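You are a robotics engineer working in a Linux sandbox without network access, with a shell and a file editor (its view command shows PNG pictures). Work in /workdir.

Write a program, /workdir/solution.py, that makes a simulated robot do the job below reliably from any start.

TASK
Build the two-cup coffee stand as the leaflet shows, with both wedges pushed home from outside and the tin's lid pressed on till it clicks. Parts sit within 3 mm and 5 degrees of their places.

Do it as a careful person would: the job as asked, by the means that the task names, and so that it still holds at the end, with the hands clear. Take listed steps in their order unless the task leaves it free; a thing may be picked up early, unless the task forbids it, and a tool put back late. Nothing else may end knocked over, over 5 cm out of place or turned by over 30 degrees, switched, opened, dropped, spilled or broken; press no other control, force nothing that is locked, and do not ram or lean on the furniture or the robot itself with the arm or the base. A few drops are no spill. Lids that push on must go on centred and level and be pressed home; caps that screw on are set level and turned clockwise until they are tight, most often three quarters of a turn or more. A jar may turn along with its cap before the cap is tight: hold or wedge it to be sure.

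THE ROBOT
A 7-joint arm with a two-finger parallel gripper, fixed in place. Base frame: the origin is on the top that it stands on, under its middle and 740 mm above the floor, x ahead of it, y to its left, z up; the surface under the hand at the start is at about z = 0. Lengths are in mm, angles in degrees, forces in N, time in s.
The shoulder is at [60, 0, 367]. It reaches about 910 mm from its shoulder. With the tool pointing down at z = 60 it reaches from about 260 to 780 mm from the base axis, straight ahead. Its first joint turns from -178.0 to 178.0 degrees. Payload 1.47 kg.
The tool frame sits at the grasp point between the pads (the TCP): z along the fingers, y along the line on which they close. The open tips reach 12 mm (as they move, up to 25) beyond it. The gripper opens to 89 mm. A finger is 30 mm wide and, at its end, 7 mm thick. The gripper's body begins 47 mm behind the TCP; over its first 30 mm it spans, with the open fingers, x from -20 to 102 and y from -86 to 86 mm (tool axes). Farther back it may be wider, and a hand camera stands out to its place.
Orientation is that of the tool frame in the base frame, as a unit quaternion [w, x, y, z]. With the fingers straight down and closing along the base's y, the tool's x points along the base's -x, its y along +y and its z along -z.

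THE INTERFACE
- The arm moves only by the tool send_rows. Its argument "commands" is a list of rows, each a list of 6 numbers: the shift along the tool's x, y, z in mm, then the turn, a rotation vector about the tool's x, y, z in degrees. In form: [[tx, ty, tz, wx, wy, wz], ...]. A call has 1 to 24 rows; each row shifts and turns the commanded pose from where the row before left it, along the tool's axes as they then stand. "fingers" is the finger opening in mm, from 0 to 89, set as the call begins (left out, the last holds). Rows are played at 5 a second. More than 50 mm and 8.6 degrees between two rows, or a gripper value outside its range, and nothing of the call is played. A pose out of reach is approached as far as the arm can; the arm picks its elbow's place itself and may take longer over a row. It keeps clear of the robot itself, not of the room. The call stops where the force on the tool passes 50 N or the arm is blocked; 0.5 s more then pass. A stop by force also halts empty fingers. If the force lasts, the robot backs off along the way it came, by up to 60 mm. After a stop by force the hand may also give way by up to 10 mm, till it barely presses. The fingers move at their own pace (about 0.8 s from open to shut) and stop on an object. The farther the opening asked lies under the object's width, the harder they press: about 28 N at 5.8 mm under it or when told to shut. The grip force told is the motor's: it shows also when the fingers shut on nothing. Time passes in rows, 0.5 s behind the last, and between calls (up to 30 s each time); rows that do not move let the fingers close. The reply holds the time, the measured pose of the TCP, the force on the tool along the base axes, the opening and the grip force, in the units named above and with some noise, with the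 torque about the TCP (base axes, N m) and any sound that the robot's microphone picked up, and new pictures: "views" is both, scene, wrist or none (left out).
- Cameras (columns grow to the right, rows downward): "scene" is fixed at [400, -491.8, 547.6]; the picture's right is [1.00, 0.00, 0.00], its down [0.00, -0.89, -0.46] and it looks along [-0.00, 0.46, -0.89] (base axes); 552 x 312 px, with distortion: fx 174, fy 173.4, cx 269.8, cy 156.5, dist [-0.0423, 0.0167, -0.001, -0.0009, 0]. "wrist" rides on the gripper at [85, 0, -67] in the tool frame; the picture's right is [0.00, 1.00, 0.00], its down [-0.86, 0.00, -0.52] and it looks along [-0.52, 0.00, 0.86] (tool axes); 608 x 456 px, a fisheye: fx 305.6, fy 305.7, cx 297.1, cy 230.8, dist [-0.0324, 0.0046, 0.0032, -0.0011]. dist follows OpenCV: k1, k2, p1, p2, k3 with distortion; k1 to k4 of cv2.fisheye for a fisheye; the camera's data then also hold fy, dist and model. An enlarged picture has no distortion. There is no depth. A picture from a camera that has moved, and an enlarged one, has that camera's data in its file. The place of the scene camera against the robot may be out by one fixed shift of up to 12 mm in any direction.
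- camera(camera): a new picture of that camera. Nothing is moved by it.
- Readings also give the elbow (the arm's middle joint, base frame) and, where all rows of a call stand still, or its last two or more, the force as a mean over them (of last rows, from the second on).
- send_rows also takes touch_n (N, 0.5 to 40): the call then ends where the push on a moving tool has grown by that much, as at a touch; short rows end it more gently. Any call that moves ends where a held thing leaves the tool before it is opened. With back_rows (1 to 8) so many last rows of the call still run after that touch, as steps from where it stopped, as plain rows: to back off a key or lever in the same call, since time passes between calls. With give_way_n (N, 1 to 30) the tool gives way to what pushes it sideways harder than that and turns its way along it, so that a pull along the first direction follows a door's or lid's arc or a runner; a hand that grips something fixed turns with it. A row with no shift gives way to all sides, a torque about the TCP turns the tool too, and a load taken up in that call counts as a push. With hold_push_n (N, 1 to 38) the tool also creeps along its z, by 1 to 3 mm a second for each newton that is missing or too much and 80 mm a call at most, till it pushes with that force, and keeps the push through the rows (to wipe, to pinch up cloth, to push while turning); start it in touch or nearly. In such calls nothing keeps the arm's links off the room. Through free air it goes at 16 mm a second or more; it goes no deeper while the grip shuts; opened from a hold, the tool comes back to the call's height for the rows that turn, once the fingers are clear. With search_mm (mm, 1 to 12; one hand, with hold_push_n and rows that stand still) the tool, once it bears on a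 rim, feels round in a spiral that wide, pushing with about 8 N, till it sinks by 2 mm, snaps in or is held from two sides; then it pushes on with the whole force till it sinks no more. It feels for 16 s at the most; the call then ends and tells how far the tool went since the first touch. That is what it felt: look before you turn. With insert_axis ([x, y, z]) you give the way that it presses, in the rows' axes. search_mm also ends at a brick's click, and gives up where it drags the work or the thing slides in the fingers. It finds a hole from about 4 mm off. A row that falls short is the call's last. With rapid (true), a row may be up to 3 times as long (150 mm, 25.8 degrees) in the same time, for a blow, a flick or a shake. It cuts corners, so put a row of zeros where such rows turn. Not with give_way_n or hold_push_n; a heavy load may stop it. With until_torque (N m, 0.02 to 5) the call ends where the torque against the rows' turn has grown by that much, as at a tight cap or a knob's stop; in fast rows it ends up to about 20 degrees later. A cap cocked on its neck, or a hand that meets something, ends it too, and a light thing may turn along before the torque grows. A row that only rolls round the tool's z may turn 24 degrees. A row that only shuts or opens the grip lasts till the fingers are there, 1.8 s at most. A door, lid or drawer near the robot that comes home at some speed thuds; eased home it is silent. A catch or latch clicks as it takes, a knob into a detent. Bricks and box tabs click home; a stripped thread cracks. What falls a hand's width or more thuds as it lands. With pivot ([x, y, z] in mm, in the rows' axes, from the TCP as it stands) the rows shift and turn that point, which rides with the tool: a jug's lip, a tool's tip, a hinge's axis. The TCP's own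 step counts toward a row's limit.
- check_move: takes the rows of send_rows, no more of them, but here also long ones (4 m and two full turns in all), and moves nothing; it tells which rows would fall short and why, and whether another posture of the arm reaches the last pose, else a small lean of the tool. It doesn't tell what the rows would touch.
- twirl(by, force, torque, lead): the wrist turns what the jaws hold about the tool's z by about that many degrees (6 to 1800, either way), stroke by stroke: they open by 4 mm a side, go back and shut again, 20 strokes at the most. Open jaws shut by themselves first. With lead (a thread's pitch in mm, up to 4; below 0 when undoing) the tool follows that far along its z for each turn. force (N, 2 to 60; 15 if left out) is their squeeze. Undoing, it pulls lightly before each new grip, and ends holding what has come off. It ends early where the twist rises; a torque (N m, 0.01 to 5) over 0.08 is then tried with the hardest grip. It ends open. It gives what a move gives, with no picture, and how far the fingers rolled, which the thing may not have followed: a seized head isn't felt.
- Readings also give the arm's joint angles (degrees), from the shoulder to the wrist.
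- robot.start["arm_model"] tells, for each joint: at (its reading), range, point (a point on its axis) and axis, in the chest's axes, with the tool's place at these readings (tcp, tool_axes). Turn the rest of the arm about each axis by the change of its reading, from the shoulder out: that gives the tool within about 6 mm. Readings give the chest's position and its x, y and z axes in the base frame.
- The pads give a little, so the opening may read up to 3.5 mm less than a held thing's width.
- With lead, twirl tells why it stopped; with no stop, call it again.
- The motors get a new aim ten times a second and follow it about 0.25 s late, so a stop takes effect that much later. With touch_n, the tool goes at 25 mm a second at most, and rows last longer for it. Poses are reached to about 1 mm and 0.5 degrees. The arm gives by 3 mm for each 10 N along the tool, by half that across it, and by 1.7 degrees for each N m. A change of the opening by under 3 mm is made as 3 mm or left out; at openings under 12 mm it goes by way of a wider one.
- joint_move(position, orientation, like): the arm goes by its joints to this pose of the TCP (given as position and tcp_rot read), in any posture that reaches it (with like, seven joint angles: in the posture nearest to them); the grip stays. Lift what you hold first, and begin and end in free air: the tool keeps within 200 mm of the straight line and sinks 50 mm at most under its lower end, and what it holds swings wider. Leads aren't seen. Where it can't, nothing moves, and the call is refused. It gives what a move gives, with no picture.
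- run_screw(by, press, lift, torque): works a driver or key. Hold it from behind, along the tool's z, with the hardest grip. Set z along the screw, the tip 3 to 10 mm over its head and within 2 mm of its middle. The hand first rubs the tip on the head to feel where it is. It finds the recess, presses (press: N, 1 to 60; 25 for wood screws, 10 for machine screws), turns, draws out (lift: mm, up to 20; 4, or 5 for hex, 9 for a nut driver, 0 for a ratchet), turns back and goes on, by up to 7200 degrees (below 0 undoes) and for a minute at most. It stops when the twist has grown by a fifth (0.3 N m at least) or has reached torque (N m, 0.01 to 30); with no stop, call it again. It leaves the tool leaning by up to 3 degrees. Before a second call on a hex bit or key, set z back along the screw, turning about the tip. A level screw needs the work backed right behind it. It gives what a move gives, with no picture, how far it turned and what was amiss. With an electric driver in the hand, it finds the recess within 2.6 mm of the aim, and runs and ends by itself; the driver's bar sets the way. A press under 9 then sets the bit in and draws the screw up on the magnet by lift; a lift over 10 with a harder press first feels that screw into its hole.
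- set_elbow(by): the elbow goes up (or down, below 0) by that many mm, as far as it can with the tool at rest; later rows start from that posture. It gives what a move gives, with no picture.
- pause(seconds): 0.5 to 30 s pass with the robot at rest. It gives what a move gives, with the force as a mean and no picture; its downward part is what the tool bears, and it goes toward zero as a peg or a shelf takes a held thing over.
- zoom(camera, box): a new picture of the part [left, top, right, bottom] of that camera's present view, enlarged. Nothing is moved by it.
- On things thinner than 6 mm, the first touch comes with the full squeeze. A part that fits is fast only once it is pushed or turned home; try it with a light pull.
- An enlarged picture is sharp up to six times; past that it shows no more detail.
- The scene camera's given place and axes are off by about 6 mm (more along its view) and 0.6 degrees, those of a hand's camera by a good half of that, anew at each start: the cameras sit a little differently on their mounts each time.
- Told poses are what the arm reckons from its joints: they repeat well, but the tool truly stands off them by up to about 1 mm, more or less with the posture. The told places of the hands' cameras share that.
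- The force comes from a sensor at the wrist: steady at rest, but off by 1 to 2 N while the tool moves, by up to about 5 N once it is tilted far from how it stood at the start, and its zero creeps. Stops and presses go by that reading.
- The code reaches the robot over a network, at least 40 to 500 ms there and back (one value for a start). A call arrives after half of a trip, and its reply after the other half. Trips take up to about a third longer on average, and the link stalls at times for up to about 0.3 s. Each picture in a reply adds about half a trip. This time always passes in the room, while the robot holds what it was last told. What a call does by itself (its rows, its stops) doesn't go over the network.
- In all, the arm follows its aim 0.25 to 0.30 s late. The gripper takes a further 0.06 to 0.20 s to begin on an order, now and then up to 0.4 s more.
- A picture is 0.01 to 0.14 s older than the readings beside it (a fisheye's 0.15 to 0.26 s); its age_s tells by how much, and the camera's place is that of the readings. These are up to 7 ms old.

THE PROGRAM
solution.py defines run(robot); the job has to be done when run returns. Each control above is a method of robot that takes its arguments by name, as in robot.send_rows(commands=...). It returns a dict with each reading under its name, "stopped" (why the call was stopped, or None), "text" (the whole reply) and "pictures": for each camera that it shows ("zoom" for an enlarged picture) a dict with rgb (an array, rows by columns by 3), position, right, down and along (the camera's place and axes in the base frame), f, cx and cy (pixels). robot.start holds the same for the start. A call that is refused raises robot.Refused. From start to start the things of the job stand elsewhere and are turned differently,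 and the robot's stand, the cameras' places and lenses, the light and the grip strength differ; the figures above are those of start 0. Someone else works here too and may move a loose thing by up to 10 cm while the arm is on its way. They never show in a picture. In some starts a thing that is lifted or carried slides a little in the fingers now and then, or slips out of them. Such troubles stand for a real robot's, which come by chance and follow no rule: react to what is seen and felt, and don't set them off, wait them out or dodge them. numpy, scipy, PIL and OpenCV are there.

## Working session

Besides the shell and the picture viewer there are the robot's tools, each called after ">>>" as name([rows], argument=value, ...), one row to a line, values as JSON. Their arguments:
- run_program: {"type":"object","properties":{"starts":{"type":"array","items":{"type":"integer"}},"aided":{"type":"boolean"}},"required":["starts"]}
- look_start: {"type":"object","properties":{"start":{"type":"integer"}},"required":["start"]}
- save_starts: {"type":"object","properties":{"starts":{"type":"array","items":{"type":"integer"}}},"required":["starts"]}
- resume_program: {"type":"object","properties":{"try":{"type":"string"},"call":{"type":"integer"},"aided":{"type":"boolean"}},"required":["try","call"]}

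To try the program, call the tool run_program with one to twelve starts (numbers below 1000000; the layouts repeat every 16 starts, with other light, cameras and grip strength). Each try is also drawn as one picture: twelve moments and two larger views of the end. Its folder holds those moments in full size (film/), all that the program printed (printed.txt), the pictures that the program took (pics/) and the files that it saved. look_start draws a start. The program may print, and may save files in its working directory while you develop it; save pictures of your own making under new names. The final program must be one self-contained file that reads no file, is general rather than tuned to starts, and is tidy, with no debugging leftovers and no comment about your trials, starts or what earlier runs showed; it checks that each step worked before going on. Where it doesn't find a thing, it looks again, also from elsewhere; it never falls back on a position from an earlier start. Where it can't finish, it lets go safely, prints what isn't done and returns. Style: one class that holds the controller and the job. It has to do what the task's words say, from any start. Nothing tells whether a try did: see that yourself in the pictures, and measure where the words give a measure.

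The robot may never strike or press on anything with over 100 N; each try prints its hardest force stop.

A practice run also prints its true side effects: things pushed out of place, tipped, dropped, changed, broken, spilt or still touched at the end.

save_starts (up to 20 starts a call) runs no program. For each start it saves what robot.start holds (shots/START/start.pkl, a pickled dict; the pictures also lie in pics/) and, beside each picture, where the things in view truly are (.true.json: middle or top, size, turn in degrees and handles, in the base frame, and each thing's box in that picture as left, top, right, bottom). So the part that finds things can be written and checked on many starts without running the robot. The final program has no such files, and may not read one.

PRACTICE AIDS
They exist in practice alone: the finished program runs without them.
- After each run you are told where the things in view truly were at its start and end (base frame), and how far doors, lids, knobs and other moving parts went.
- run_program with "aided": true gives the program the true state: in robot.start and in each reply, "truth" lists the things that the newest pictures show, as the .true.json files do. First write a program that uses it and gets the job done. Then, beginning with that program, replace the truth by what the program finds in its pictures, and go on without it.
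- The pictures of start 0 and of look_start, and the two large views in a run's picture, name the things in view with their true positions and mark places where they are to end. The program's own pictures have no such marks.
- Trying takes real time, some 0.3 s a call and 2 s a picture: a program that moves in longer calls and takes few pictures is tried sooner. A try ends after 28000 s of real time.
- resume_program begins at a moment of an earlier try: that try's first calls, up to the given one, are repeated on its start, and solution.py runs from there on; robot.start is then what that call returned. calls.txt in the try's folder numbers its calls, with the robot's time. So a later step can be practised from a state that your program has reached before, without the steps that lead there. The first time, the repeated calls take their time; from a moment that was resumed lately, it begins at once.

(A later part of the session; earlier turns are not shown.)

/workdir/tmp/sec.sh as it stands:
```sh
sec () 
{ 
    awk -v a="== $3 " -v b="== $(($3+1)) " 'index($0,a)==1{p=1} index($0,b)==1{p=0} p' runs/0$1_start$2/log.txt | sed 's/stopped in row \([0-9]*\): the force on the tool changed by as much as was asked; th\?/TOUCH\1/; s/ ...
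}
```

```bash
cd /workdir; source tmp/sec.sh; sec 68 85 16 40 200; sec 68 85 17 40 200;  sec 68 85 18 70 200
```

```text
== 16 collar: call 743 t 1086.6 cpu 118
 grip collar #156 lean 0 yaw 97 spin 60 room 25.0
 v137 collar ok 0.98 at [ 228.7 -625.4 0. 7.4 -0. 0. ] d [-1. -0.3 0. 0. -0. -0. ]
 v138 collar ok 0.81 at [ 228.5 -625.8 0. 7.4 -0. 0. ] d [-0.2 -0.4 0. -0. -0. 0. ]
 v139 held collar 0.99 0.99 at [ 297.6 -160.4 248.8 59.9 -0. 0. ] d [ 0.7 -0.3 -0.2 0. 0. 0.2]
 v140 board ok 0.97 at [ 313.7 -115.1 188. -0.2 0.3 0.2] d [-0.2 -0.1 -0. 0. -0. -0. ]
 #766 t1118.1 {'touch_n': 4} p[297.9, -160.3, 223.4] F[0.3, 1.2, 0.4] w59.1/27.8 TOUCH7 
 before press [-0.5 -0.71 4.72 0.05 0.09 -0.17]
 #767 t1119.8 {'touch_n': 10} p[298.0, -160.6, 223.4] F[0.4, 1.3, 0.4] w59.1/27.2 TOUCH6 
 after press [-0.71 -0.95 4.73 0.05 0.09 -0.17]
 v141 collar ok 1.00 at [ 298.9 -160.6 190.6 59.8 -0.1 0.5] d [-0. -0.9 0.6 0.1 -0.1 -0. ]
 SEATED collar [-0. -0.9 0.6 0.1 -0.1 -0. ] nominal [ 1.64 -0.91 -0.75] []
== 17 sock: call 774 t 1128.0 cpu 119
 v142 collar ok 1.00 at [298.2 -68.6 190.7 60. 0.1 0.5] d [ 0.6 1.1 -0. -0. 0. 0.1]
 grip sock #2 lean 12 yaw 180 spin 0 room 10.4
 v143 sock ok 0.83 at [ 460.5 -441.7 110. -0. -0. 0. ] d [ 0.6 0.2 -0. 0. 0. 0.1]
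 v144 sock ok 0.88 at [ 461. -442.1 110. -0.1 -0. 0. ] d [ 0.5 -0.4 0. 0. 0. -0.1]
 v145 held sock 0.79 0.79 at [297. -69.3 349.9 -0.1 -0.2 0. ] d [-0.1 -0. -0.1 0. 0.1 -0. ]
 v146 collar ok 1.00 at [299.3 -69.8 190.7 59.9 0.1 0.5] d [ 0.1 -0.5 0. 0. -0. -0. ]
 #800 t1168.7 {'touch_n': 4} p[238.9, -69.9, 225.4] F[0.6, 1.1, 1.2] w11.2/28.2 TOUCH5 
 #801 t1169.6 {} p[239.3, -69.8, 227.4] F[1.0, 1.0, 0.2] w11.2/27.5 {'heard': 'thud'}
 before press [ 0.22 -0.22 1.11 -0.07 -0.13 -0.11]
 after press [ 0.02 -0.32 -5.09 -0.07 -0.13 -0.11]
 v147 sock ok 0.87 at [298.8 -69.5 211.1 0.4 0.1 0. ] d [ 0.5 0.3 -0.5 0. 0.1 0.4]
 SEATED sock [ 0.5 0.3 -0.5 0. 0.1 0.4] nominal [ 1.61 0.19 -1.16] ['thud']
== 18 sock: call 809 t 1180.4 cpu 122
 v148 collar ok 0.82 at [ 304.6 -167.3 190.6 59.7 -0.1 0.5] d [-2.9 -8.4 0.1 -0. -0. -0.1]
 v149 collar ok 0.83 at [ 304.7 -167.3 190.8 59.7 -0.2 0.7] d [ 0. -0.1 0.2 0.2 -0.1 -0. ]
 SEATED collar [-2.9 -9.4 0.9 0.3 -0.2 -0.1] nominal [ 7.51 -7.66 -0.55] ['thud']
 grip collar #169 lean 0 yaw 150 spin 60 room 2.0
 v150 collar ok 0.74 at [ 304.8 -167.9 190.8 59.7 -0.2 0.7] d [-0.5 -0.4 0. 0. 0. 0. ]
 v151 collar ok 0.76 at [ 304.9 -168.1 190.8 59.7 -0.2 0.7] d [-0.1 -0.2 0. -0. -0. -0. ]
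 v152 held collar 0.64 0.64 at [ 296.8 -159.6 247.8 59.7 -0.3 0.1] d [ 0. 0. -0.2 -0. 0. -0. ]
 v153 board ok 0.89 at [ 314. -115.4 188. -0.2 0.3 0.2] d [ 0.2 -0.2 0. 0. -0. -0. ]
 #834 t1212.7 {'touch_n': 4} p[298.4, -160.5, 225.2] F[0.6, 0.9, 1.0] w59.9/28.3 TOUCH10 
 before press [-0.16 -0.9 0.58 -0.1 -0.24 -0.2 ]
 #835 t1214.4 {'touch_n': 10} p[298.7, -161.2, 225.0] F[0.6, 0.9, 1.0] w59.9/27.7 TOUCH6 
 after press [-0.61 -1.51 0.38 -0.1 -0.24 -0.2 ]
 v154 collar ok 0.70 at [ 298.5 -160.6 190.3 59.8 -0.1 1. ] d [-0.2 -0.3 0.4 0.6 -0.1 0. ]
 SEATED collar [-0.2 -0.3 0.4 0.6 -0.1 0. ] nominal [ 1.27 -0.94 -0.98] []
 grip sock #0 lean 0 yaw 180 spin 0 room 11.0
 v155 sock ok 0.89 at [ 460.6 -527.4 110. 0. -0. 0. ] d [ 0.9 0.4 -0. -0. 0. 0.1]
 v156 sock ok 0.83 at [ 460.9 -527.9 110. -0.1 -0. 0. ] d [ 0.3 -0.5 0. 0. -0. -0.1]
 v157 held sock 0.71 0.71 at [ 297.2 -159.5 349.2 -0.2 -0.1 0.1] d [-0. -0.3 -0.1 0. 0.1 -0.1]
 v158 collar ok 1.00 at [ 298.7 -160.2 190.3 59.8 -0.1 1. ] d [ 0.4 0. -0. 0. 0. 0. ]
 #865 t1260.4 {'touch_n': 4} p[238.9, -159.6, 238.0] F[0.6, 0.7, 1.3] w11.2/27.8 TOUCH2 
 #868 t1263.6 {'touch_n': 4} p[238.5, -159.8, 237.9] F[0.8, 0.6, 1.4] w11.2/28.1 TOUCH3 
 #871 t1266.9 {'touch_n': 4} p[239.2, -160.1, 237.8] F[0.8, 0.8, 1.6] w11.2/28.2 TOUCH4 
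 #874 t1270.2 {'touch_n': 4} p[239.0, -160.0, 237.7] F[0.8, 0.8, 1.7] w11.2/28.2 TOUCH4 
 #877 t1273.4 {'touch_n': 4} p[238.5, -160.0, 237.7] F[1.4, 0.7, 1.6] w11.2/28.4 TOUCH4 
 #880 t1276.7 {'touch_n': 4} p[238.1, -159.8, 237.6] F[0.8, 0.8, 1.8] w11.2/28.5 TOUCH4 
 #883 t1280.0 {'touch_n': 4} p[237.7, -160.9, 237.7] F[0.9, 0.9, 1.6] w11.2/27.6 TOUCH3 
 #886 t1283.2 {'touch_n': 4} p[238.8, -160.5, 237.5] F[0.6, 0.9, 1.7] w11.2/28.0 TOUCH3 
 #889 t1286.4 {'touch_n': 4} p[239.5, -159.8, 237.7] F[0.8, 1.0, 1.4] w11.2/28.1 TOUCH3 
 #892 t1289.8 {'touch_n': 4} p[239.7, -160.0, 237.5] F[0.8, 0.7, 1.9] w11.2/27.7 TOUCH4 
 #895 t1293.2 {'touch_n': 4} p[239.4, -158.8, 237.4] F[0.6, 0.9, 1.4] w11.2/28.0 TOUCH3 
 #898 t1296.4 {'touch_n': 4} p[238.7, -158.1, 237.1] F[0.7, 0.9, 1.3] w11.2/28.0 TOUCH3 
 #901 t1299.8 {'touch_n': 4} p[237.4, -158.8, 236.8] F[0.8, 0.6, 0.9] w11.2/27.8 TOUCH4 
 #904 t1303.2 {'touch_n': 4} p[236.8, -159.9, 236.8] F[0.9, 0.6, 1.2] w11.2/28.0 TOUCH4 
 #907 t1306.5 {'touch_n': 4} p[236.9, -160.3, 237.4] F[1.1, 0.6, 0.8] w11.2/28.3 TOUCH4 
 #910 t1309.8 {'touch_n': 4} p[237.2, -161.8, 237.0] F[1.5, 0.7, 1.9] w11.2/28.0 TOUCH4 
 #913 t1313.0 {'touch_n': 4} p[238.5, -161.8, 236.9] F[0.5, 0.9, 1.7] w11.2/28.2 TOUCH3 
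 #916 t1316.3 {'touch_n': 4} p[239.3, -161.5, 236.9] F[0.5, 1.0, 2.1] w11.2/28.3 TOUCH4 
TROUBLE 916 1316.3 the sock does not go in
 v159 base ok 0.89 at [ 314.8 -148.7 27.8 -0.1 0. 0. ] d [-0.4 0.9 -0. -0. 0. -0.1]
 v160 held sock 0.31 0.41 at [ 296.8 -159. 350.9 0. -0.1 -0.1] d [-0.3 -1.9 -0. 0. 0. -0.1]
 v161 held sock 0.48 0.48 at [ 288.7 -238.7 351.7 0. -0.2 -0.1] d [-0.1 -0. 0. -0. -0. -0. ]
 v162 collar MISS 0.40 at [ 299.2 -160.3 190.3 59.8 -0.1 1. ] d [ 0.2 -0.5 0. -0. -0. -0. ]
 v162 collar MISS 0.41 at [ 299.3 -160.2 190.3 59.5 -0.1 1. ] d [ 0.3 -0.5 0. -0. -0. -0.3]
 #939 t1346.1 {'touch_n': 4} p[238.2, -159.6, 310.4] F[0.6, 0.9, 1.4] w11.5/28.1 TOUCH4 
 #942 t1349.1 {'touch_n': 4} p[239.1, -160.7, 310.1] F[0.8, 0.8, 1.6] w11.5/27.9 TOUCH3 
 #945 t1352.2 {'touch_n': 4} p[238.7, -160.2, 310.2] F[0.7, 0.7, 1.1] w11.5/28.0 TOUCH3 
 #948 t1355.3 {'touch_n': 4} p[238.6, -160.1, 310.1] F[0.9, 0.6, 1.6] w11.5/27.5 TOUCH3 
 #951 t1358.5 {'touch_n': 4} p[237.7, -159.7, 310.1] F[0.9, 0.6, 1.4] w11.5/27.8 TOUCH3 
 #954 t1361.6 {'touch_n': 4} p[237.9, -160.0, 309.9] F[0.9, 0.7, 1.5] w11.5/28.0 TOUCH3 
 #957 t1364.7 {'touch_n': 4} p[238.3, -160.2, 310.0] F[0.9, 0.6, 1.5] w11.5/28.3 TOUCH3 
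 #960 t1367.8 {'touch_n': 4} p[238.7, -160.9, 309.8] F[0.8, 0.6, 1.5] w11.5/28.1 TOUCH3 
 #963 t1370.8 {'touch_n': 4} p[240.0, -160.8, 309.9] F[0.8, 0.5, 1.8] w11.5/28.0 TOUCH3 
 #966 t1373.9 {'touch_n': 4} p[239.6, -159.9, 310.2] F[0.9, 0.7, 1.7] w11.5/27.4 TOUCH3 
 #969 t1377.0 {'touch_n': 4} p[239.6, -159.0, 310.0] F[0.6, 0.5, 1.6] w11.5/27.8 TOUCH3 
 #972 t1380.2 {'touch_n': 4} p[238.9, -158.8, 309.7] F[0.9, 0.3, 1.8] w11.5/27.8 TOUCH3 
 #975 t1383.3 {'touch_n': 4} p[237.4, -159.8, 309.4] F[0.7, 0.5, 1.8] w11.5/27.6 TOUCH3 
 #978 t1386.4 {'touch_n': 4} p[237.3, -159.9, 308.9] F[0.8, 0.4, 1.7] w11.5/28.1 TOUCH3 
 #981 t1389.6 {'touch_n': 4} p[237.4, -161.6, 308.7] F[0.8, 0.6, 1.9] w11.5/28.5 TOUCH3 
 #984 t1392.7 {'touch_n': 4} p[237.6, -161.0, 308.7] F[0.8, 0.7, 1.9] w11.5/27.7 TOUCH3 
 #987 t1395.8 {'touch_n': 4} p[238.2, -162.0, 308.8] F[0.7, 0.5, 2.1] w11.5/28.1 TOUCH3 
 #990 t1398.8 {'touch_n': 4} p[239.7, -162.0, 308.6] F[0.7, 0.7, 2.1] w11.5/28.0 TOUCH3 
TROUBLE 990 1398.8 the sock does not go in
 v163 base ok 0.88 at [ 315.4 -149.1 27.8 -0. 0. 0. ] d [ 0.2 0.6 -0. 0. 0. -0. ]
 v164 held sock 0.49 0.49 at [ 297.7 -159.2 349.2 -0.1 -0.1 -0.1] d [ 0.2 -0.2 0. 0. -0. -0.1]
 v165 held sock 0.49 0.49 at [ 288. -238.8 349.4 -0.1 -0.1 -0.2] d [-0.1 -0. 0. 0. -0. -0. ]
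 v166 collar MISS 0.40 at [ 298.3 -160.3 190.3 59.8 -0.1 1. ] d [-0.3 0.3 -0. 0. 0. 0. ]
 v166 collar MISS 0.37 at [ 298.4 -160.4 190.3 59.4 -0.1 1. ] d [-0.3 0.1 -0. -0. -0. -0.4]
 #1013 t1428.8 {'touch_n': 4} p[237.9, -160.5, 308.2] F[0.9, 0.2, 2.3] w11.5/27.8 TOUCH5 
 #1016 t1432.0 {'touch_n': 4} p[238.4, -160.1, 307.9] F[0.9, 0.4, 2.3] w11.5/28.3 TOUCH3 
```

```bash
cd /workdir; cat src/c_class.py
```

```text
class CoffeeStand:
    """The controller and the job."""

    def __init__(self, robot):
        self.robot = robot
        model = robot.start["arm_model"]
        chest = np.array(robot.start["chest position"], float)
        self.arm = Record(axes=unit(np.array(model["axis"], float)), points=np.array(model["point"]) + chest,
                          at=np.array(model["at"]), limits=np.array(model["range"]),
                          tool=rotated(Rotation.from_matrix(np.array(model["tool_axes"]).T), model["tcp"] + chest))
        self.sounds = []
        self.note(robot.start)
        self.aim = self.tool
        self.fisheye = robot.start["pictures"]["wrist"]
        self.mount = inv(self.tool) @ camera_pose(self.fisheye)
        self.calibrated = False
        self.camera_error = np.zeros(6)
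        self.surroundings = [self.thing("robot", pose())]
        self.things = []
        self.base = None
        self.clutter = 260
        self.held = None
        self.no_way = []

    @staticmethod
    def thing(kind, T):
        """A thing at the pose T. Its place is told from the base; its seat is where it was put in, so many times."""
        return Record(kind=kind, shape=SHAPES[kind], T=T, place=None, seat=None, tries=0)

    # ------------------------------------------------------------ the arm's reach

    def forward(self, joints):
        """The tool's pose at these joint angles, and a point on each joint's axis and its direction."""
        T, points, axes = np.eye(4), [], []
        turns = Rotation.from_rotvec(self.arm.axes * (joints - self.arm.at)[:, None], degrees=True).as_matrix()
        for axis, point, turn in zip(self.arm.axes, self.arm.points, turns):
            points.append(apply(T, point))
            axes.append(T[:3, :3] @ axis)
            link = np.eye(4)
            link[:3, :3], link[:3, 3] = turn, point - turn @ point
            T = T @ link
        return T @ self.arm.tool, np.array(points), np.array(axes)

    def posture(self, T):
        """Joint angles for a pose, with the elbow up and room left at every joint; None where there are none."""
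        low, high = self.arm.limits.T
        wrist = apply(T, [0, 0, -247]) - SHOULDER
        bearing = np.degrees(np.arctan2(wrist[1], wrist[0]))
        joints = np.array([bearing, 0, 0, 125, 0, 45, wrap(bearing + 90 - yaw_of(T @ pose(yaw=90)) + 180)])
        joints = np.clip(joints, low + 10, high - 10)
        for _ in range(40):
            tool, points, axes = self.forward(joints)
            error = np.r_[T[:3, 3] - tool[:3, 3], 3.5 * untwist(T @ inv(tool))[3:]]
            jacobian = np.radians(np.vstack([np.cross(axes, tool[:3, 3] - points).T, 200 * axes.T]))
            wish = np.array([*joints[:2], 0, *joints[3:6], np.clip(joints[6], low[6] + 25, high[6] - 25)])
            weight = np.where(wish != joints, 0.01, 0)
            step = np.linalg.solve(jacobian.T @ jacobian + np.diag(weight + 0.004),
                                   jacobian.T @ error + weight * (wish - joints))
            joints = np.clip(joints + step * min(1, 20 / np.abs(step).max()), low, high)
            if np.abs(step).max() < 0.2:
                break
        roomy = (np.minimum(joints - low, high - joints) > [10, 10, 10, 6, 60, 10, 12]).all()
        unfolded = norm((points[5] - SHOULDER)[:2]) > 145 and joints[3] > 44
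        return joints if roomy and unfolded and norm(error) < 2 else None

    def within_reach(self, T):
        """The pose, moved to or from the shoulder as far as the arm needs, and turned a little if need be.

        It keeps the elbow from leaning back towards the robot's post, and stays off points the arm found no way to.
        """
        outward = unit((T[:3, 3] - SHOULDER) * [1, 1, 0])
        if norm((T[:3, 3] - SHOULDER)[:2]) > 450:
            outward = -outward
        for turn in (0, 15, -15):
            for way in range(0, 200, 30 if turn else 15):
                near = shifted(turned(T, pose(*T[:3, 3]), turn), way * outward)
                joints = self.posture(near)
                if (joints is not None and (joints[1] > -35 or not -92 < joints[0] < -20)
                        and all(norm(near[:3, 3] - point) > 25 for point in self.no_way)):
                    return near
        return None

    def room(self, shape, T, others, enough=25):
        """The least gap between a shape and the other things."""
        for other in self.surroundings + others:
            enough = gap(shape, T, other.shape, other.T, enough)
        return enough

    def others(self, part):
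        return [thing for thing in self.things if thing is not part]

    # ------------------------------------------------------------ moves

    def note(self, reply):
        w, x, y, z = reply["tcp_rot"]
        self.tool = rotated(Rotation.from_quat([x, y, z, w]), reply["position"])
        self.width = reply["gripper_width"]
        self.reply = reply
        self.sounds.append(reply.get("heard"))

    def send(self, rows, **options):
        self.note(self.robot.send_rows(commands=rows, **options))
        self.carry_along()

    def carry_along(self):
        """Keeps the held part's pose up to date, and notices when it has left the fingers."""
        if self.held:
            self.held.part.T = self.tool @ self.held.T
            if self.width < self.held.width - max(2.5, 0.3 * self.held.width):
                part = self.held.part
                part.T, self.held, self.aim = self.held.origin, None, self.tool
                raise RuntimeError(f"the {part.kind} slipped out of the fingers")

    def move(self, goal, touch=None, pace=40):
        """Moves straight to the goal, with touch only till the push has grown by so much. True if it got there."""
        start, rows = self.aim, rows_along(self.aim, goal, pace) + [[0.0] * 6]
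        for first in range(0, len(rows), 24):
            self.send(rows[first:first + 24], **({"touch_n": touch} if touch else {}))
            if self.reply["stopped"] or norm(self.tool[:3, 3] - goal[:3, 3]) > 6 and first + 24 >= len(rows):
                way = goal[:3, 3] - start[:3, 3]
                self.aim = between(start, goal, np.clip((self.tool - start)[:3, 3] @ way / (way @ way + 1e-9), 0, 1))
                if norm((self.aim - self.tool)[:3, 3]) > 3:
                    self.aim = self.tool
                return False
        self.aim = goal
        return True

    def go(self, goal, touch=None, pace=40):
        """A move through what should be free air."""
        start = self.aim
        if goal is None:
            raise RuntimeError("a pose is out of reach")
        if not self.move(goal, touch, pace):
            reason = self.reply["stopped"] or "out of reach"
            self.move(between(self.aim, start, min(1, 15 / (norm((start - self.aim)[:3, 3]) + 1e-9))))
            raise RuntimeError(f"a move ended early: {reason}")

    def feasible(self, rows):
        return "fall short" not in self.robot.check_move(commands=rows)["text"]

    def fingers(self, opening):
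        self.send([[0.0] * 6] * 2, fingers=float(np.clip(opening, 0, 89)))

    def hang(self, T):
        """How far the hand and what it holds reach below the TCP."""
        points = hand_shape(20).corners
        if self.held:
            points = np.vstack([points, apply(self.held.T, self.held.part.shape.corners)])
        return T[2, 3] - apply(T, points)[:, 2].min()

    def travel(self, goal):
        """Goes to a pose in free air, over everything that stands near the way."""
        if goal is None:
            raise RuntimeError("a pose is out of reach")
        start, way, height = self.aim[:2, 3], (goal - self.aim)[:2, 3], self.clutter
        for thing in self.others(self.held and self.held.part):
            middle = apply(thing.T, thing.shape.middle)[:2]
            nearest = start + way * np.clip((middle - start) @ way / (way @ way + 1e-9), 0, 1)
            if norm(middle - nearest) < 170 + thing.shape.radius:
                height = max(height, highest(thing.shape, thing.T))
        height += 35 + max(self.hang(self.aim), self.hang(goal))
        up, over = (self.within_reach(raised(T, max(0, height - T[2, 3]))) for T in (self.aim, goal))
        if up is not None and up[2, 3] > self.aim[2, 3] + 1:
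            self.go(up)
        self.swing(over)
        if norm(over - goal) > 0.01:
            self.go(goal)

    def swing(self, goal, tries=2):
        """Goes by the joints; where the arm finds no way, in two halves."""
        joints = None if goal is None else self.posture(goal)
        if joints is None:
            raise RuntimeError("a pose is out of reach")
        x, y, z, w = Rotation.from_matrix(goal[:3, :3]).as_quat()
        try:
            self.note(self.robot.joint_move(position=goal[:3, 3].tolist(), orientation=[w, x, y, z],
                                            like=joints.tolist()))
        except self.robot.Refused as refusal:
            if norm((goal - self.aim)[:3, 3]) < 250 and self.feasible(rows_along(self.aim, goal, 150)):
                self.go(goal, pace=30)
                return
            if not tries:
                self.no_way.append(goal[:3, 3])
                raise RuntimeError(f"the arm finds no way: {refusal}") from None
            half = self.forward((joints + self.reply["joint angles"]) / 2)[0]
            half = self.within_reach(raised(half, max(0, min(goal[2, 3], self.aim[2, 3]) - half[2, 3])))
            if half is not None:
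                self.swing(half, tries - 1)
            self.swing(goal, tries - 1)
            return
        self.aim = self.tool if self.reply["stopped"] else goal
        self.carry_along()
        if self.reply["stopped"]:
            raise RuntimeError(f"a move ended early: {self.reply['stopped']}")

    # ------------------------------------------------------------ looking

    def snap(self, centre=None, radius=None):
        """A picture of the wrist camera: the whole, or enlarged to show so much round a point."""
        if centre is None:
            picture = self.robot.camera(camera="wrist")["pictures"]["wrist"]
        else:
            camera = self.tool @ self.mount @ twist(self.camera_error)
            height, width = self.fisheye["rgb"].shape[:2]
            half = np.clip(self.fisheye["f"] * np.arctan(radius / norm(centre - camera[:3, 3])), 30, 200)
            u, v = np.clip(project(self.fisheye, camera, centre), half, [width - 1 - half, height - 1 - half])
            corners = [int(u - half), int(v - half), int(u + half), int(v + half)]
            picture = self.robot.zoom(camera="wrist", box=corners)["pictures"]["zoom"]
        told = camera_pose(picture)
        return Record(lens=picture, rgb=picture["rgb"], log=np.log(picture["rgb"].astype(np.float32) + 25), told=told,
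                      camera=told @ twist(self.camera_error), width=self.width,
                      tool=told @ inv(self.mount) if self.calibrated else self.tool)

    def close_up(self, part, margin=8):
        return self.snap(apply(part.T, part.shape.middle), part.shape.radius + margin)

    def viewpoint(self, point, yaw, lean, distance):
        """The tool's pose that shows a point from so far, a little over the picture's middle."""
        T = pointing_down(yaw, lean)
        sight = (T @ self.mount)[:3, :3] @ [0, -0.17, 0.985]
        return shifted(T, point - distance * sight - apply(T, self.mount[:3, 3]))

    def lookout(self, point, side=0):
        """The tool's pose that has the camera high over a point, with side more to one side; None if out of reach."""
        offset = point - SHOULDER
        bearing, reach = np.degrees(np.arctan2(offset[1], offset[0])), norm(offset[:2])
        lean = np.interp(reach, [150, 450, 800], [10, -15, -40]) if not side else np.interp(reach, [500, 800], [0, -20])
        goal = self.viewpoint(point, bearing + 180 + side, lean, 330)
        for height in (260, 300, 340):
            T = self.within_reach(raised(goal, max(0, height + self.hang(goal) - goal[2, 3])))
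            if T is not None and self.room(hand_shape(89), T, [], 15) >= 15:
                return T
        return None

    def views_of(self, point, radius):
        """Enlarged pictures of what lies round a point, from two sides that show it."""
        def screened(goal):
            eye = apply(goal, self.mount[:3, 3])
            near = point + 20 * unit(eye - point)
            return any(hidden(apply(inv(thing.T), [near]), apply(inv(thing.T), eye), planes, 0)[0]
                       for thing in self.surroundings + self.things for planes in thing.shape.planes)

        views, goals = [], [self.lookout(point, side) for side in (40, -40, 100, -100, 0, 150, -150)]
        for goal in sorted((goal for goal in goals if goal is not None), key=screened)[:2]:
            self.travel(goal)
            views.append(self.snap(point, radius))
        return views

    def blockers(self, part, view):
        hand = hand_shape(round(view.width + (2 if self.held else 0)), False)
        return [(hand, view.tool, 1.5)] + [(other.shape, other.T, 0.7) for other in self.others(part)]

    def fit(self, part, T, views, frame, spread, doubts=(1.5, 1, 0.7, 0.5, 0.35, 0.3), finger_views=()):
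        """Moves a pose till the part's edges lie on those of the views; gives it and how well they then match.

        The pose changes in the axes of frame, in each of its six ways by about spread at most.
        With views of the open fingers, the camera's place on the hand is fitted too.
        """
        start, change, error, calibrate = T, np.zeros(6), self.camera_error.copy(), bool(finger_views)
        stiffness = 1 / np.maximum(np.r_[spread, np.array([8, 8, 8, 1, 1, 1]) * calibrate], 1e-4) ** 2
        for turn, doubt in enumerate(doubts):
            if turn % 3 == 0:
                outlines = [(view, 1, *outline(part.shape, T, view, self.blockers(part, view))) for view in views]
                outlines += [(view, 0, *outline(FINGERTIPS, view.tool, view, [])) for view in finger_views]
            slopes, offsets, strengths, weights = [], [], [], []
            for view, moves, points, across, along in outlines:
                if len(points) < 25:
                    continue
                at = T if moves else view.tool
                points, across, along = apply(at, points), across @ at[:3, :3].T, along @ at[:3, :3].T
                offset, strength = edge_offsets(view, points, across, along, doubt)
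                slopes.append(np.hstack([moves * levers(points, across, frame), -levers(points, across, view.camera)]))
                offsets.append(offset)
                strengths.append(strength)
                weights.append(np.full(len(points), (400 if moves else 1200) / len(points)))
            if not slopes:
                return start, 0.0
            slopes, offsets, strengths, weights = map(np.concatenate, (slopes, offsets, strengths, weights))
            weights *= strengths / (strengths + 0.1) * np.exp(-0.5 * (offsets / doubt) ** 2)
            step = np.zeros(12)
            for _ in range(4):
                trust = weights / (1 + ((offsets - slopes @ step) / (0.5 * doubt)) ** 2)
                step = np.linalg.solve(slopes.T @ (slopes * trust[:, None]) + np.diag(stiffness),
                                       slopes.T @ (trust * offsets) - stiffness * np.r_[change, error * calibrate])
            change += step[:6]
            T = frame @ twist(change) @ inv(frame) @ start
            if calibrate:
                self.camera_error = error = error + step[6:]
                for view in [*views, *finger_views]:
                    view.camera = view.told @ twist(error)
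        matched = np.clip(strengths / 0.045 - 1, 0, 1) * (np.abs(offsets - slopes @ step) < 0.4)
        return T, evenly(slopes[:, [0, 1, 5]]) @ matched

    def search(self, part, views, seeds, frame, reach, step=1, colour=None):
        """The poses of a part that lies like one of the seeds, but shifted in frame's xy plane; the likeliest first."""
        steps, middle, found = np.arange(-reach, reach + 0.1, step), apply(seeds[0], part.shape.middle), []
        shifts = grid(steps, steps, 0)[:, :2]
        sights = [(view, self.blockers(part, view) if step < 2 else [],
                   *edge_maps(view, norm(middle - view.camera[:3, 3]) / view.lens["f"] / step, colour))
                  for view in views]
        for T in seeds:
            scores = np.mean([edge_scores(part.shape, T, *sight, frame, shifts) for sight in sights], axis=0)
            scores -= 0.03 * norm(shifts, axis=1) / reach
            for rank in range(2):
                best = scores.argmax()
                found.append((scores[best] - 0.03 * rank, shifted(T, frame[:3, :2] @ shifts[best])))
                scores[norm(shifts - shifts[best], axis=1) < 2.5 * step] = -1
        return [T for _, T in sorted(found, key=lambda pair: -pair[0])]

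    def measure(self, part, view, reach=0, turns=(0,), spread=(3, 3, 0, 0, 0, 3), frame=None, least=0.42):
        """Updates a part's pose from a view, searching so far round it. False if its edges are not there."""
        frame = pose(*apply(part.T, part.shape.middle)) if frame is None else frame
        seeds = [turned(part.T, frame, turn) for turn in turns]
        starts = self.search(part, [view], seeds, frame, reach)[:3 + len(seeds)] if reach else []
        fits = [self.fit(part, T, [view], frame, spread) for T in [part.T] + starts]
        T, score = max(fits, key=lambda fit: fit[1] + 0.02 * (fit is fits[0]))
        self.last_fit = Record(T=T, share=score)
        if score < least:
            return False
        part.T = T
        return True

    def calibrate(self):
        """Finds how the camera truly sits on the hand, from views of the fingers and of the base all round."""
        base, views, finger_views = self.base, [], []
        offset = base.T[:3, 3] - SHOULDER
        bearing = np.degrees(np.arctan2(offset[1], offset[0]))
        for side, lean, distance in ((-125, -20, 330), (-50, 0, 350), (15, 20, 380), (115, -15, 340)):
            goal = self.within_reach(self.viewpoint(base.T[:3, 3], bearing + 180 + side, lean, distance))
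            if goal is None:
                continue
            self.travel(goal)
            self.fingers(89)
            views += [self.snap(apply(base.T, [0, y, 0]), 112) for y in (-80, 80)]
            finger_views.append(self.snap())
        self.mount = twist(np.mean([untwist(inv(view.tool) @ view.told) for view in finger_views]
                                   + [untwist(self.mount)], axis=0))
        for view in finger_views:
            view.tool = view.told @ inv(self.mount)
        best = Record(share=0, T=base.T, error=np.zeros(6))
        for start in (pose(), pose(), pose(4, 4), pose(-4, -4), pose(4, -4), pose(-4, 4)):
            T, share = self.fit(base, best.T @ start, views, best.T, (20, 20, 0.2, 0, 0, 5),
                                (5, 5, 4, 3, 3, 2, 2, 1.5, 1, 1, 0.7, 0.5, 0.4, 0.3, 0.3), finger_views)
            if share > best.share + 0.01:
                best = Record(share=share, T=pose(*T[:2, 3], BASE_TOP, yaw_of(T)), error=self.camera_error)
            if best.share > 0.7 and start[0, 3]:
                break
        self.last_fit = best
        self.calibrated = best.share > 0.45
        base.T, self.camera_error = best.T, best.error * self.calibrated
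        return self.calibrated

    # ------------------------------------------------------------ finding

    def scan(self, points, side=0):
        """Whole pictures from over these points of the table."""
        views = []
        self.fingers(89)
        for point in points:
            goal = self.lookout(np.r_[point, 0], side)
            if goal is not None:
                self.travel(goal)
                views.append(self.snap())
                views[-1].colours = colour_maps(views[-1].rgb)
        return views

    def confirm(self, part):
        """Looks from above whether a part is about where it is thought to be, and measures it."""
        if not self.calibrated:
            return self.calibrate()
        goal = self.lookout(apply(part.T, part.shape.middle))
        if goal is None:
            return False
        self.travel(goal)
        turns = np.array(TURNS.get(part.kind, (0, 1.5, -1.5)))
        turns = np.r_[turns, turns + 180] if part.kind == "wedge" else turns
        return self.measure(part, self.close_up(part, 22), 12, turns, least=0.25 if part.kind in RACKS else 0.42)

    def discover(self, kind, views):
        """Finds a standing thing by its colours, in the views or else in new ones, and confirms it by its edges."""
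        part = self.thing(kind, pose())
        self.base = self.base or part
        for side in (None, 0, 60, -60):
            views = views if side is None else self.scan(SCAN, side)
            for view in views:
                view.camera = view.told @ twist(self.camera_error)
            for part.T in likely_poses(kind, views, self.things):
                if self.confirm(part):
                    return part
        raise RuntimeError(f"the {kind} is nowhere to be seen")

    def survey(self):
        """Finds the base, the two racks with what they hold, and the loose parts."""
        views = self.scan(SCAN)
        self.things.append(self.discover("base", views))
        for name, held in RACKS.items():
            rack = self.discover(name, views)
            self.things += [self.thing(kind, rack.T @ place) for kind, place in held]
        self.surroundings.append(self.thing("leaflet and wall", self.things[1].T))
        self.clutter = 120
        for kind in LOOSE:
            self.things.append(self.discover(kind, views))
        self.map_table()

    def map_table(self):
        """Notes where there is known to be table: among all the things, and among the small loose ones."""
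        small = [ring(40, 0, *thing.T[:2, 3], 8) for thing in self.things if thing.kind in LOOSE[1:]]
        every = small + [apply(thing.T, thing.shape.corners) for thing in self.things]
        self.table, self.field = (np.insert(ConvexHull(np.vstack(points)[:, :2]).equations, 2, 0, 1)
                                  for points in (every, small))

    def judge(self, part, start, views, tilt):
        """Fits a pose, free to tilt by about so much, to the views; gives how well it shows in each, and the pose."""
        frame, scores = pose(*apply(start, part.shape.middle)), []
        spread, doubts = (3, 3, 0.7 * tilt, tilt, tilt, 4), (2, 2, 1.5, 1.5, 1, 1, 0.7, 0.5, 0.35)
        T = self.fit(part, start, views, frame, spread, doubts)[0]
        for view in views:
            shown = len(outline(part.shape, T, view, self.blockers(part, view))[0])
            whole = len(outline(part.shape, T, view, [])[0])
            score = self.fit(part, T, [view], frame, (0.7, 0.7, 0, 0, 0, 0), (0.7, 0.5, 0.35, 0.3))[1]
            scores.append(score * min(1, 0.4 + shown / (whole + 1)))
        centres = [apply(other.T, other.shape.centre) for other in self.others(part)]
        taken = norm(centres - apply(T, part.shape.centre), axis=1).min() < 10
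        possible = not taken and lowest(part.shape, T) > -5 and (part.kind != "board" or tilt_of(T) < 90)
        if part.kind == "tin" and mouth_is_red(T, views):
            T = T @ pose(z=62, pitch=180)
        return possible * (min(scores) + np.mean(scores)) / 2, T

    def any_attitude(self, part, views, point, reach):
        """The likeliest poses of a part that lies or leans anyhow near a point, by a search from coarse to fine."""
        def varied(T):
            middle = pose(*apply(T, shape.middle))
            nudge = twist(step * np.r_[0, 0, 1.2, [80 / shape.radius] * 3] * chance.normal(size=6))
            T = middle @ nudge @ inv(middle) @ T
            if step > 2 and chance.random() < 0.4:
                spin, flip = chance.uniform(0, 360), 180 * (chance.random() < 0.3)
                T = T @ pose(*shape.middle, spin, flip) @ pose(*-shape.middle)
            return raised(T, max(0, -2 - lowest(shape, T)))

        shape, chance = part.shape, np.random.default_rng(0)
        seeds = [grounded(shape, rotated(turn)) for turn in Rotation.random(4000, chance)]
        seeds = sorted(seeds, key=lambda T: apply(T, shape.centre)[2] * chance.uniform(0.3, 1))[:1500]
        seeds = [shifted(T, point + [0, 0, chance.uniform(0, 20)]) for T in seeds]
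        rounds = ((10, 100), (7, 80), (5, 60), (4, 40), (3, 25), (2, 12), (1.5, 10))
        for step, keep in rounds[0 if shape.radius > 80 else 2:]:
            best = []
            for T in self.search(part, views, seeds, pose(), reach, step, COLOURS[part.kind]):
                if len(best) < keep and all(np.abs(apply(T - other, shape.corners)).max() > 2 * step for other in best):
                    best.append(T)
            seeds, reach = best + [varied(T) for T in best for _ in range(18)], 2 * step
        return best

    def make_out(self, part, point, seeds, reach, anyhow=False):
        """The pose of a part that lies near a point like one of the seeds, or else anyhow, and how well it shows."""
        views, fits = self.views_of(point, part.shape.radius + reach + 25 * anyhow + 5), [(0, None)]
        if len(views) == 2:
            fits += [self.judge(part, T, views, 1) for T in self.search(part, views, seeds, pose(), reach)[:10]]
            if anyhow and max(score for score, _ in fits) < 0.72:
                floor = np.r_[point[:2], lowest(part.shape, seeds[0])]
                starts = self.any_attitude(part, views, floor, reach + max(20, part.shape.radius / 2))
                fits += [(score - 0.04, T) for score, T in (self.judge(part, T, views, 4) for T in starts)]
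        self.last_fit = Record(views=views, fits=fits)
        return max(fits, key=lambda fit: fit[0])

    def find_again(self, part, near, stood=True):
        """Finds a part that has fallen or been moved near a point: where it stood, in its seat, or lying anyhow.

        A doubtful match counts only once pictures from other sides have shown no better one.
        """
        for T in [part.T] * stood + ([] if part.place is None else [self.base.T @ part.place]):
            middle = apply(T, part.shape.middle)
            if norm((middle - near)[:2]) < 60 + part.shape.radius / 2:
                score, T = self.make_out(part, middle, [T], 8)
                if score > 0.5:
                    part.T = T
                    return
        yaws = np.linspace(0, 360, int(1.5 * part.shape.radius), endpoint=False)
        others, here, best = self.others(part), [near[:2]], (0, None)
        for points, side, enough in ((here, 0, 0.68), (here, 70, 0.6), (here, -70, 0.55),
                                     (SCAN, 0, 0.5), (SCAN, 60, 0.5), (SCAN, -60, 0.5)):
            places = patches(part.kind, self.scan(points, side), others)
            places = [place for place in places if not any(contains(thing, place) for thing in self.surroundings)]
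            places = sorted(places, key=lambda place: norm((place - near)[:2]))[:4]
            if side == 70:
                places.append(np.r_[near[:2], level_under(near, others)])
            for place in places:
                seeds = [pose(*place, yaw) @ rest for rest in rests(part.kind)
                         for yaw in (yaws[:1] if part.kind in ROUND and abs(rest[2, 2]) > 0.99 else yaws)]
                found = self.make_out(part, apply(seeds[0], part.shape.middle), seeds, 22, anyhow=True)
                best = max(best, found, key=lambda fit: fit[0])
                if best[0] > 0.68:
                    break
            if best[0] > enough:
                part.T = best[1]
                return
        raise RuntimeError(f"the {part.kind} is nowhere to be seen")
```

```bash
cd /workdir; python sheet.py 68:85 141,147,148-162 5 0.55 2>&1 | tail -3; cat sheet.py | head -30
```

```text
import sys,glob,cv2
from tools import montage
r,st=sys.argv[1].split(':'); d=f'runs/{int(r):03d}_start{st}'; fs=[]
for a in sys.argv[2].split(','):
    if a[0].isdigit():
        lo,hi=(a.split('-')+[a])[:2]
        for n in range(int(lo),int(hi)+1): fs+=sorted(glob.glob(f'{d}/f{n:03d}*.jpg'))
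    else: fs+=sorted(glob.glob(f'{d}/f*{a}.jpg'))
montage([cv2.imread(f)[...,::-1] for f in fs],int(sys.argv[3]) if len(sys.argv)>3 else 4,'tmp/a.png',float(sys.argv[4]) if len(sys.argv)>4 else 0.7)
```

View /workdir/tmp/a.png

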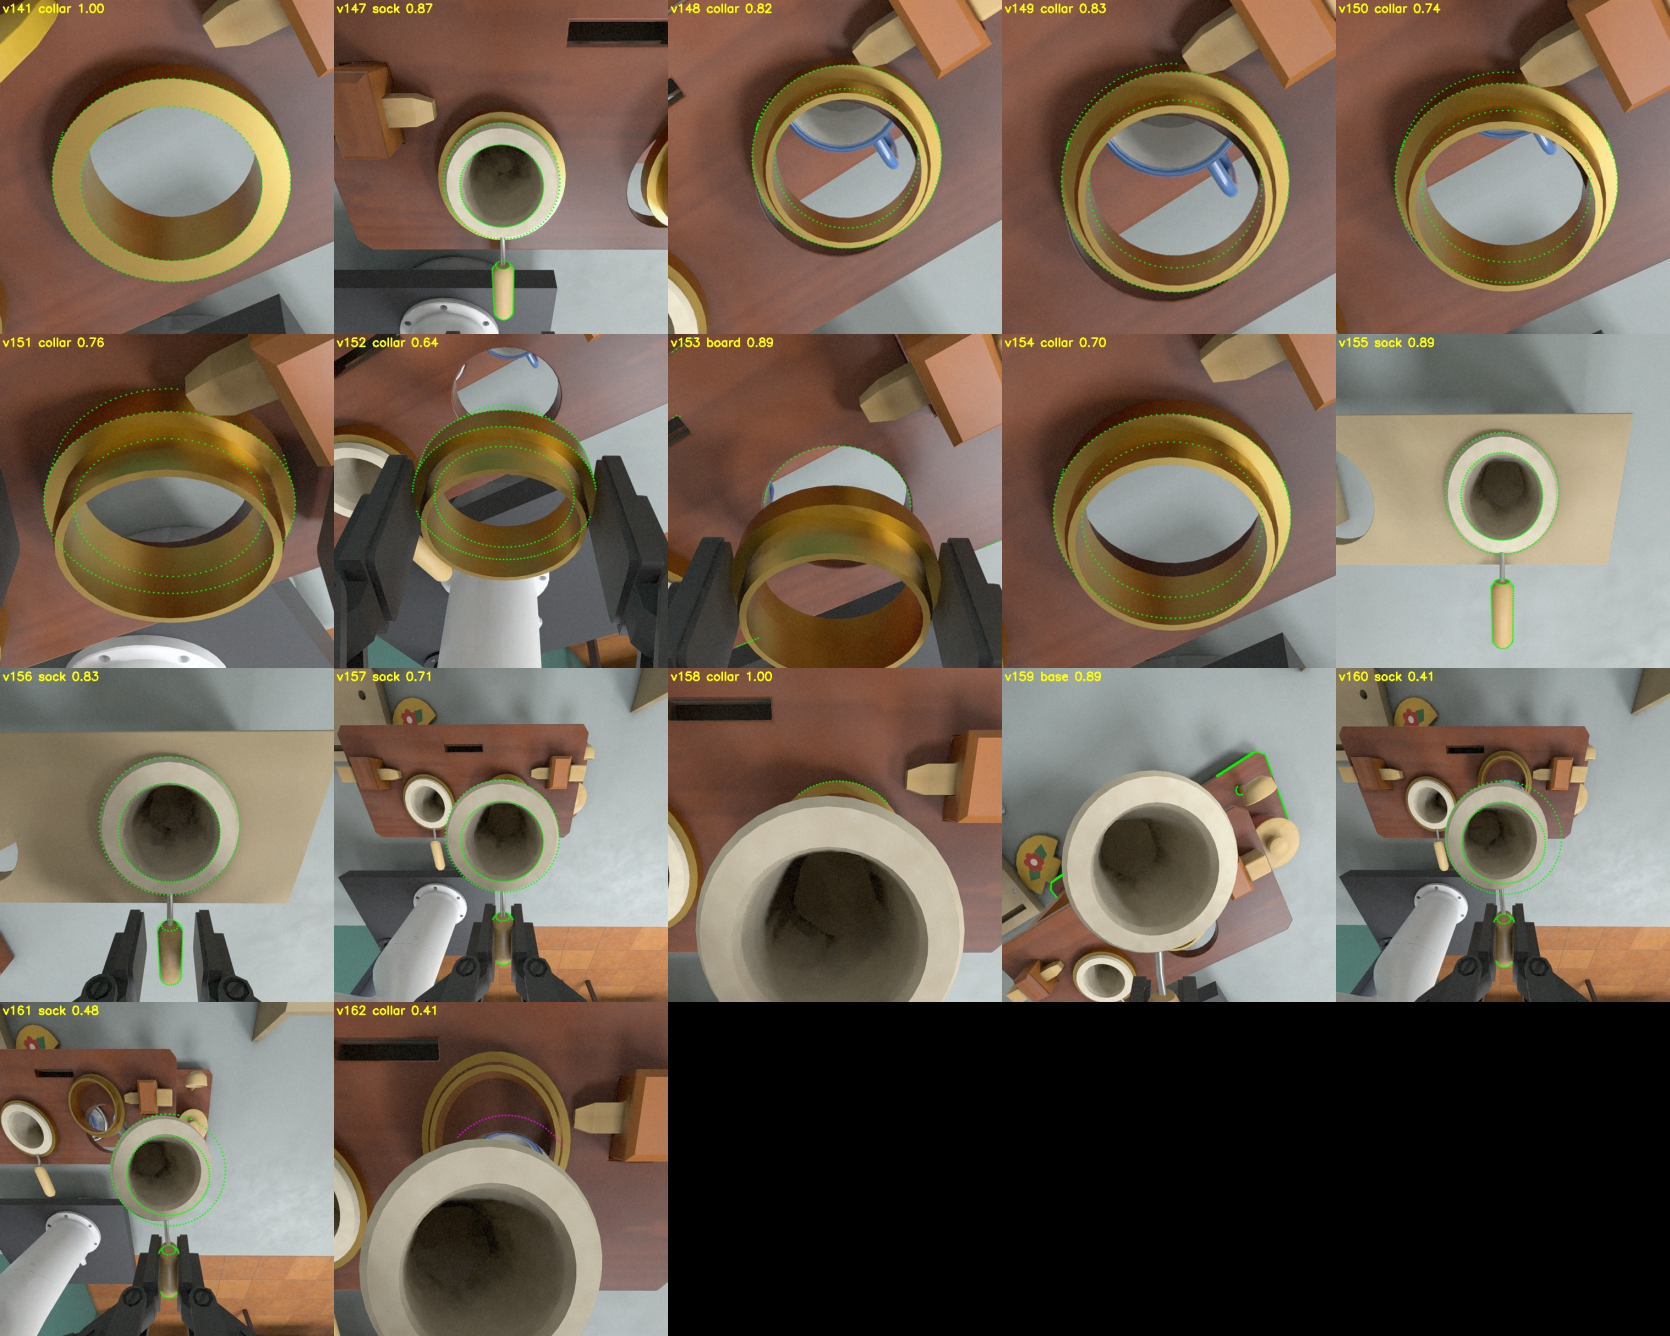

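```bash
cd /workdir; python sheet.py 68:85 140-147 4 0.65 2>&1 | tail -3; grep -n "^ *\(79[0-9]\|80[0-9]\)\b" runs/068_start85/calls.txt | cut -c1-260; head -3 runs/068_start85/calls.txt | cut -c1-200; cat runs/068_start85/printed.txt | cut -c1-200 | tail -20
```

```text
790:790 1153.3 s joint_move
791:791 1154.3 s send_rows
792:792 1154.4 s zoom
793:793 1157.5 s send_rows
794:794 1157.6 s zoom
795:795 1158.7 s send_rows
796:796 1159.7 s send_rows
797:797 1160.7 s send_rows
798:798 1161.7 s send_rows
799:799 1167.1 s send_rows
800:800 1168.7 s send_rows
801:801 1169.6 s send_rows
802:802 1171.6 s send_rows
803:803 1173.6 s send_rows
804:804 1175.0 s send_rows
805:805 1176.4 s send_rows
806:806 1177.6 s send_rows
807:807 1178.8 s send_rows
808:808 1178.9 s zoom
809:809 1180.4 s send_rows
1 1.0 s send_rows
2 2.3 s send_rows
3 5.3 s joint_move
trouble 536 the board slipped out of the fingers
trouble 916 the sock does not go in
trouble 990 the sock does not go in
trouble 1064 the sock does not go in
trouble 1138 the sock does not go in
trouble 1212 the sock does not go in
gave up sock the sock does not go in
trouble 2340 the crest could not be taken
trouble 2489 a move ended early: stopped in row 7: the arm was blocked (hand on som
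trouble 2505 a move ended early: stopped in row 7: the arm was blocked (hand on som
FAILED at 19 2755 RuntimeError('the crest does not stay in its place')
```

View /workdir/tmp/a.png

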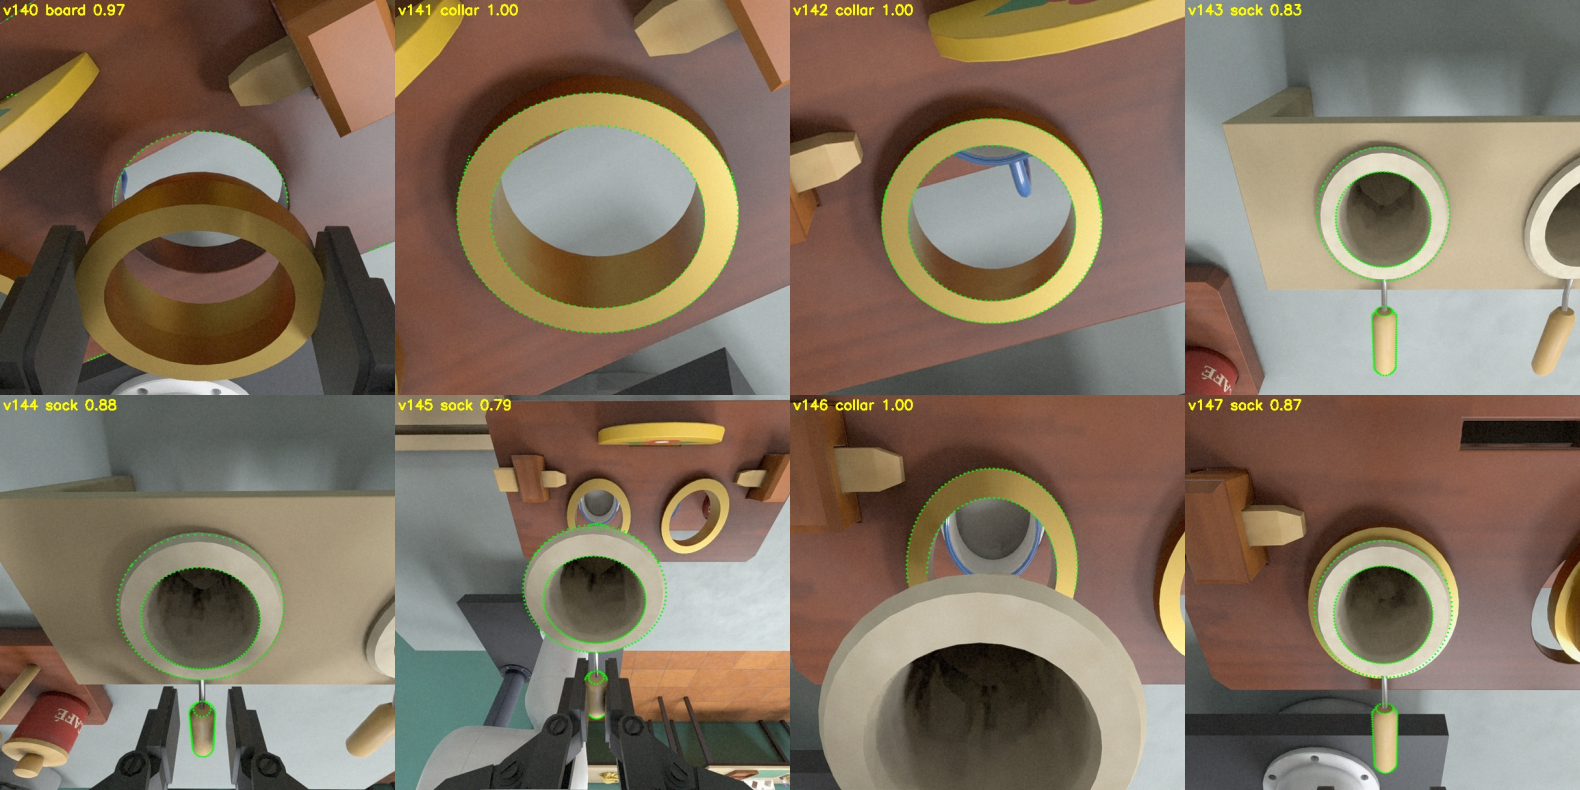

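```bash
cd /workdir; grep -n "#800 \|#801 " runs/068_start85/log.txt | cut -c1-400; ls runs/068_start85/state*; grep -h "grip sock" runs/06[4-8]_start*/log.txt | sed 's/room.*//' | sort | uniq -c; cat src/a_geometry.py | sed -n '/^def hand_shape/,/^def /p'; grep -n "sock" src/a_geometry.py src/b*.py | cut -c1-220
```

```text
313:   #800 t1168.7 send_ {'touch_n': 4} p[238.9, -69.9, 225.4] F[0.6, 1.1, 1.2] w11.2/28.2 q[-16, -42, -1, 168, -5, 66, -14] stopped in row 5: the force on the tool changed by as much as was asked; th 
314:   #801 t1169.6 send_ {} p[239.3, -69.8, 227.4] F[1.0, 1.0, 0.2] w11.2/27.5 q[-16, -42, -1, 168, -5, 66, -14]  {'heard': 'thud'}
runs/068_start85/state107.pkl
runs/068_start85/state1297.pkl
runs/068_start85/state138.pkl
runs/068_start85/state212.pkl
runs/068_start85/state246.pkl
runs/068_start85/state280.pkl
runs/068_start85/state311.pkl
runs/068_start85/state342.pkl
runs/068_start85/state398.pkl
runs/068_start85/state434.pkl
runs/068_start85/state469.pkl
runs/068_start85/state498.pkl
runs/068_start85/state590.pkl
runs/068_start85/state636.pkl
runs/068_start85/state683.pkl
runs/068_start85/state713.pkl
runs/068_start85/state743.pkl
runs/068_start85/state77.pkl
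runs/068_start85/state774.pkl
runs/068_start85/state809.pkl
      2  grip sock #0 lean 0 yaw -180 spin 0 
      6  grip sock #0 lean 0 yaw 180 spin 0 
      2  grip sock #1 lean -12 yaw -180 spin 0 
      5  grip sock #1 lean -12 yaw 180 spin 0 
      1  grip sock #2 lean 12 yaw 180 spin 0 
def hand_shape(opening, with_camera=True):
    tip, y = tip_reach(opening), opening / 2
    linkage = [(y + 2, tip - 42), (y + 16, tip - 42), (y + 43, tip - 72), (y + 43, tip - 86), (30, -95), (20, -55)]
    finger = [box(-15, 15, y, y + 7, tip - 42, tip), box(-9, 9, y + 7, y + 12.5, tip - 45, tip - 10),
              prism(linkage, 13)[:, [1, 0, 2]]]
    pieces = finger + [piece * [1, -1, 1] for piece in finger]
    pieces.append(np.vstack([rect(-23, 23, -51, 51, -49), rect(-36, 36, -54, 54, -150), rect(-38, 38, -38, 38, -170)]))
    if with_camera:
        pieces += [prism([(36, -135), (36, -115), (72, -78), (92, -62), (104, -72), (112, -95), (90, -108)], 16),
                   box(-62, -33, -22, 22, -128, -84), lathe((46, -170), (46, -295), sides=12)]
    return solid(pieces, step=5)


def fingertips_shape():
src/a_geometry.py:268:def sock_shape():
src/a_geometry.py:290:    "sock": sock_shape(),
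src/a_geometry.py:292:    "sock rack": solid([box(-34, 34, -100, 100, -12, 0), box(-34, 34, -100, -84, -110, -12),
src/a_geometry.py:300:FLAT = ("base", "board", "parts rack", "sock rack")
src/a_geometry.py:304:TURNS = {**dict.fromkeys(ROUND, (0,)), **dict.fromkeys(("cup", "sock"), (0, 4, -4, 8, -8)),
src/a_geometry.py:318:    "full sock rack": [("sock rack", pose()), ("sock", pose(y=-43)), ("sock", pose(y=43))],
src/a_geometry.py:335:    ("sock", pose(-18, 80, 184.5)), ("sock", pose(-18, -10, 184.5)),
src/a_geometry.py:339:HOLDERS = {"cup": "dish", "lid": "tin", "wedge": "upright", "crest": "board", "collar": "board", "sock": "collar"}
src/a_geometry.py:340:WITH_PLAY = ("cup", "sock")
src/a_geometry.py:344:         "sock": (0, 20, -20, 40, -40)}
src/a_geometry.py:345:FRONTED = ("scoop", "sock")
src/a_geometry.py:361:    "sock": (92, 10, 0, 4, 68),
src/a_geometry.py:436:    "sock": (pinches((-60, 0, 9), 12, (19, 9), (180, 0))
src/b2_colour.py:20:RESTS_AT = {"base": BASE_TOP, "full parts rack": 12, "full sock rack": 110}
src/b2_colour.py:23:           "rail": "green", "board": "red", "wedge": "yellow", "crest": "yellow", "collar": "yellow", "sock": "cream"}
src/b2_colour.py:46:    "full sock rack": [("white", 0.6, discs((23,), 114, SOCK_HOLES)), ("white", -0.6, discs((8, 34), 114, SOCK_HOLES)),
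```

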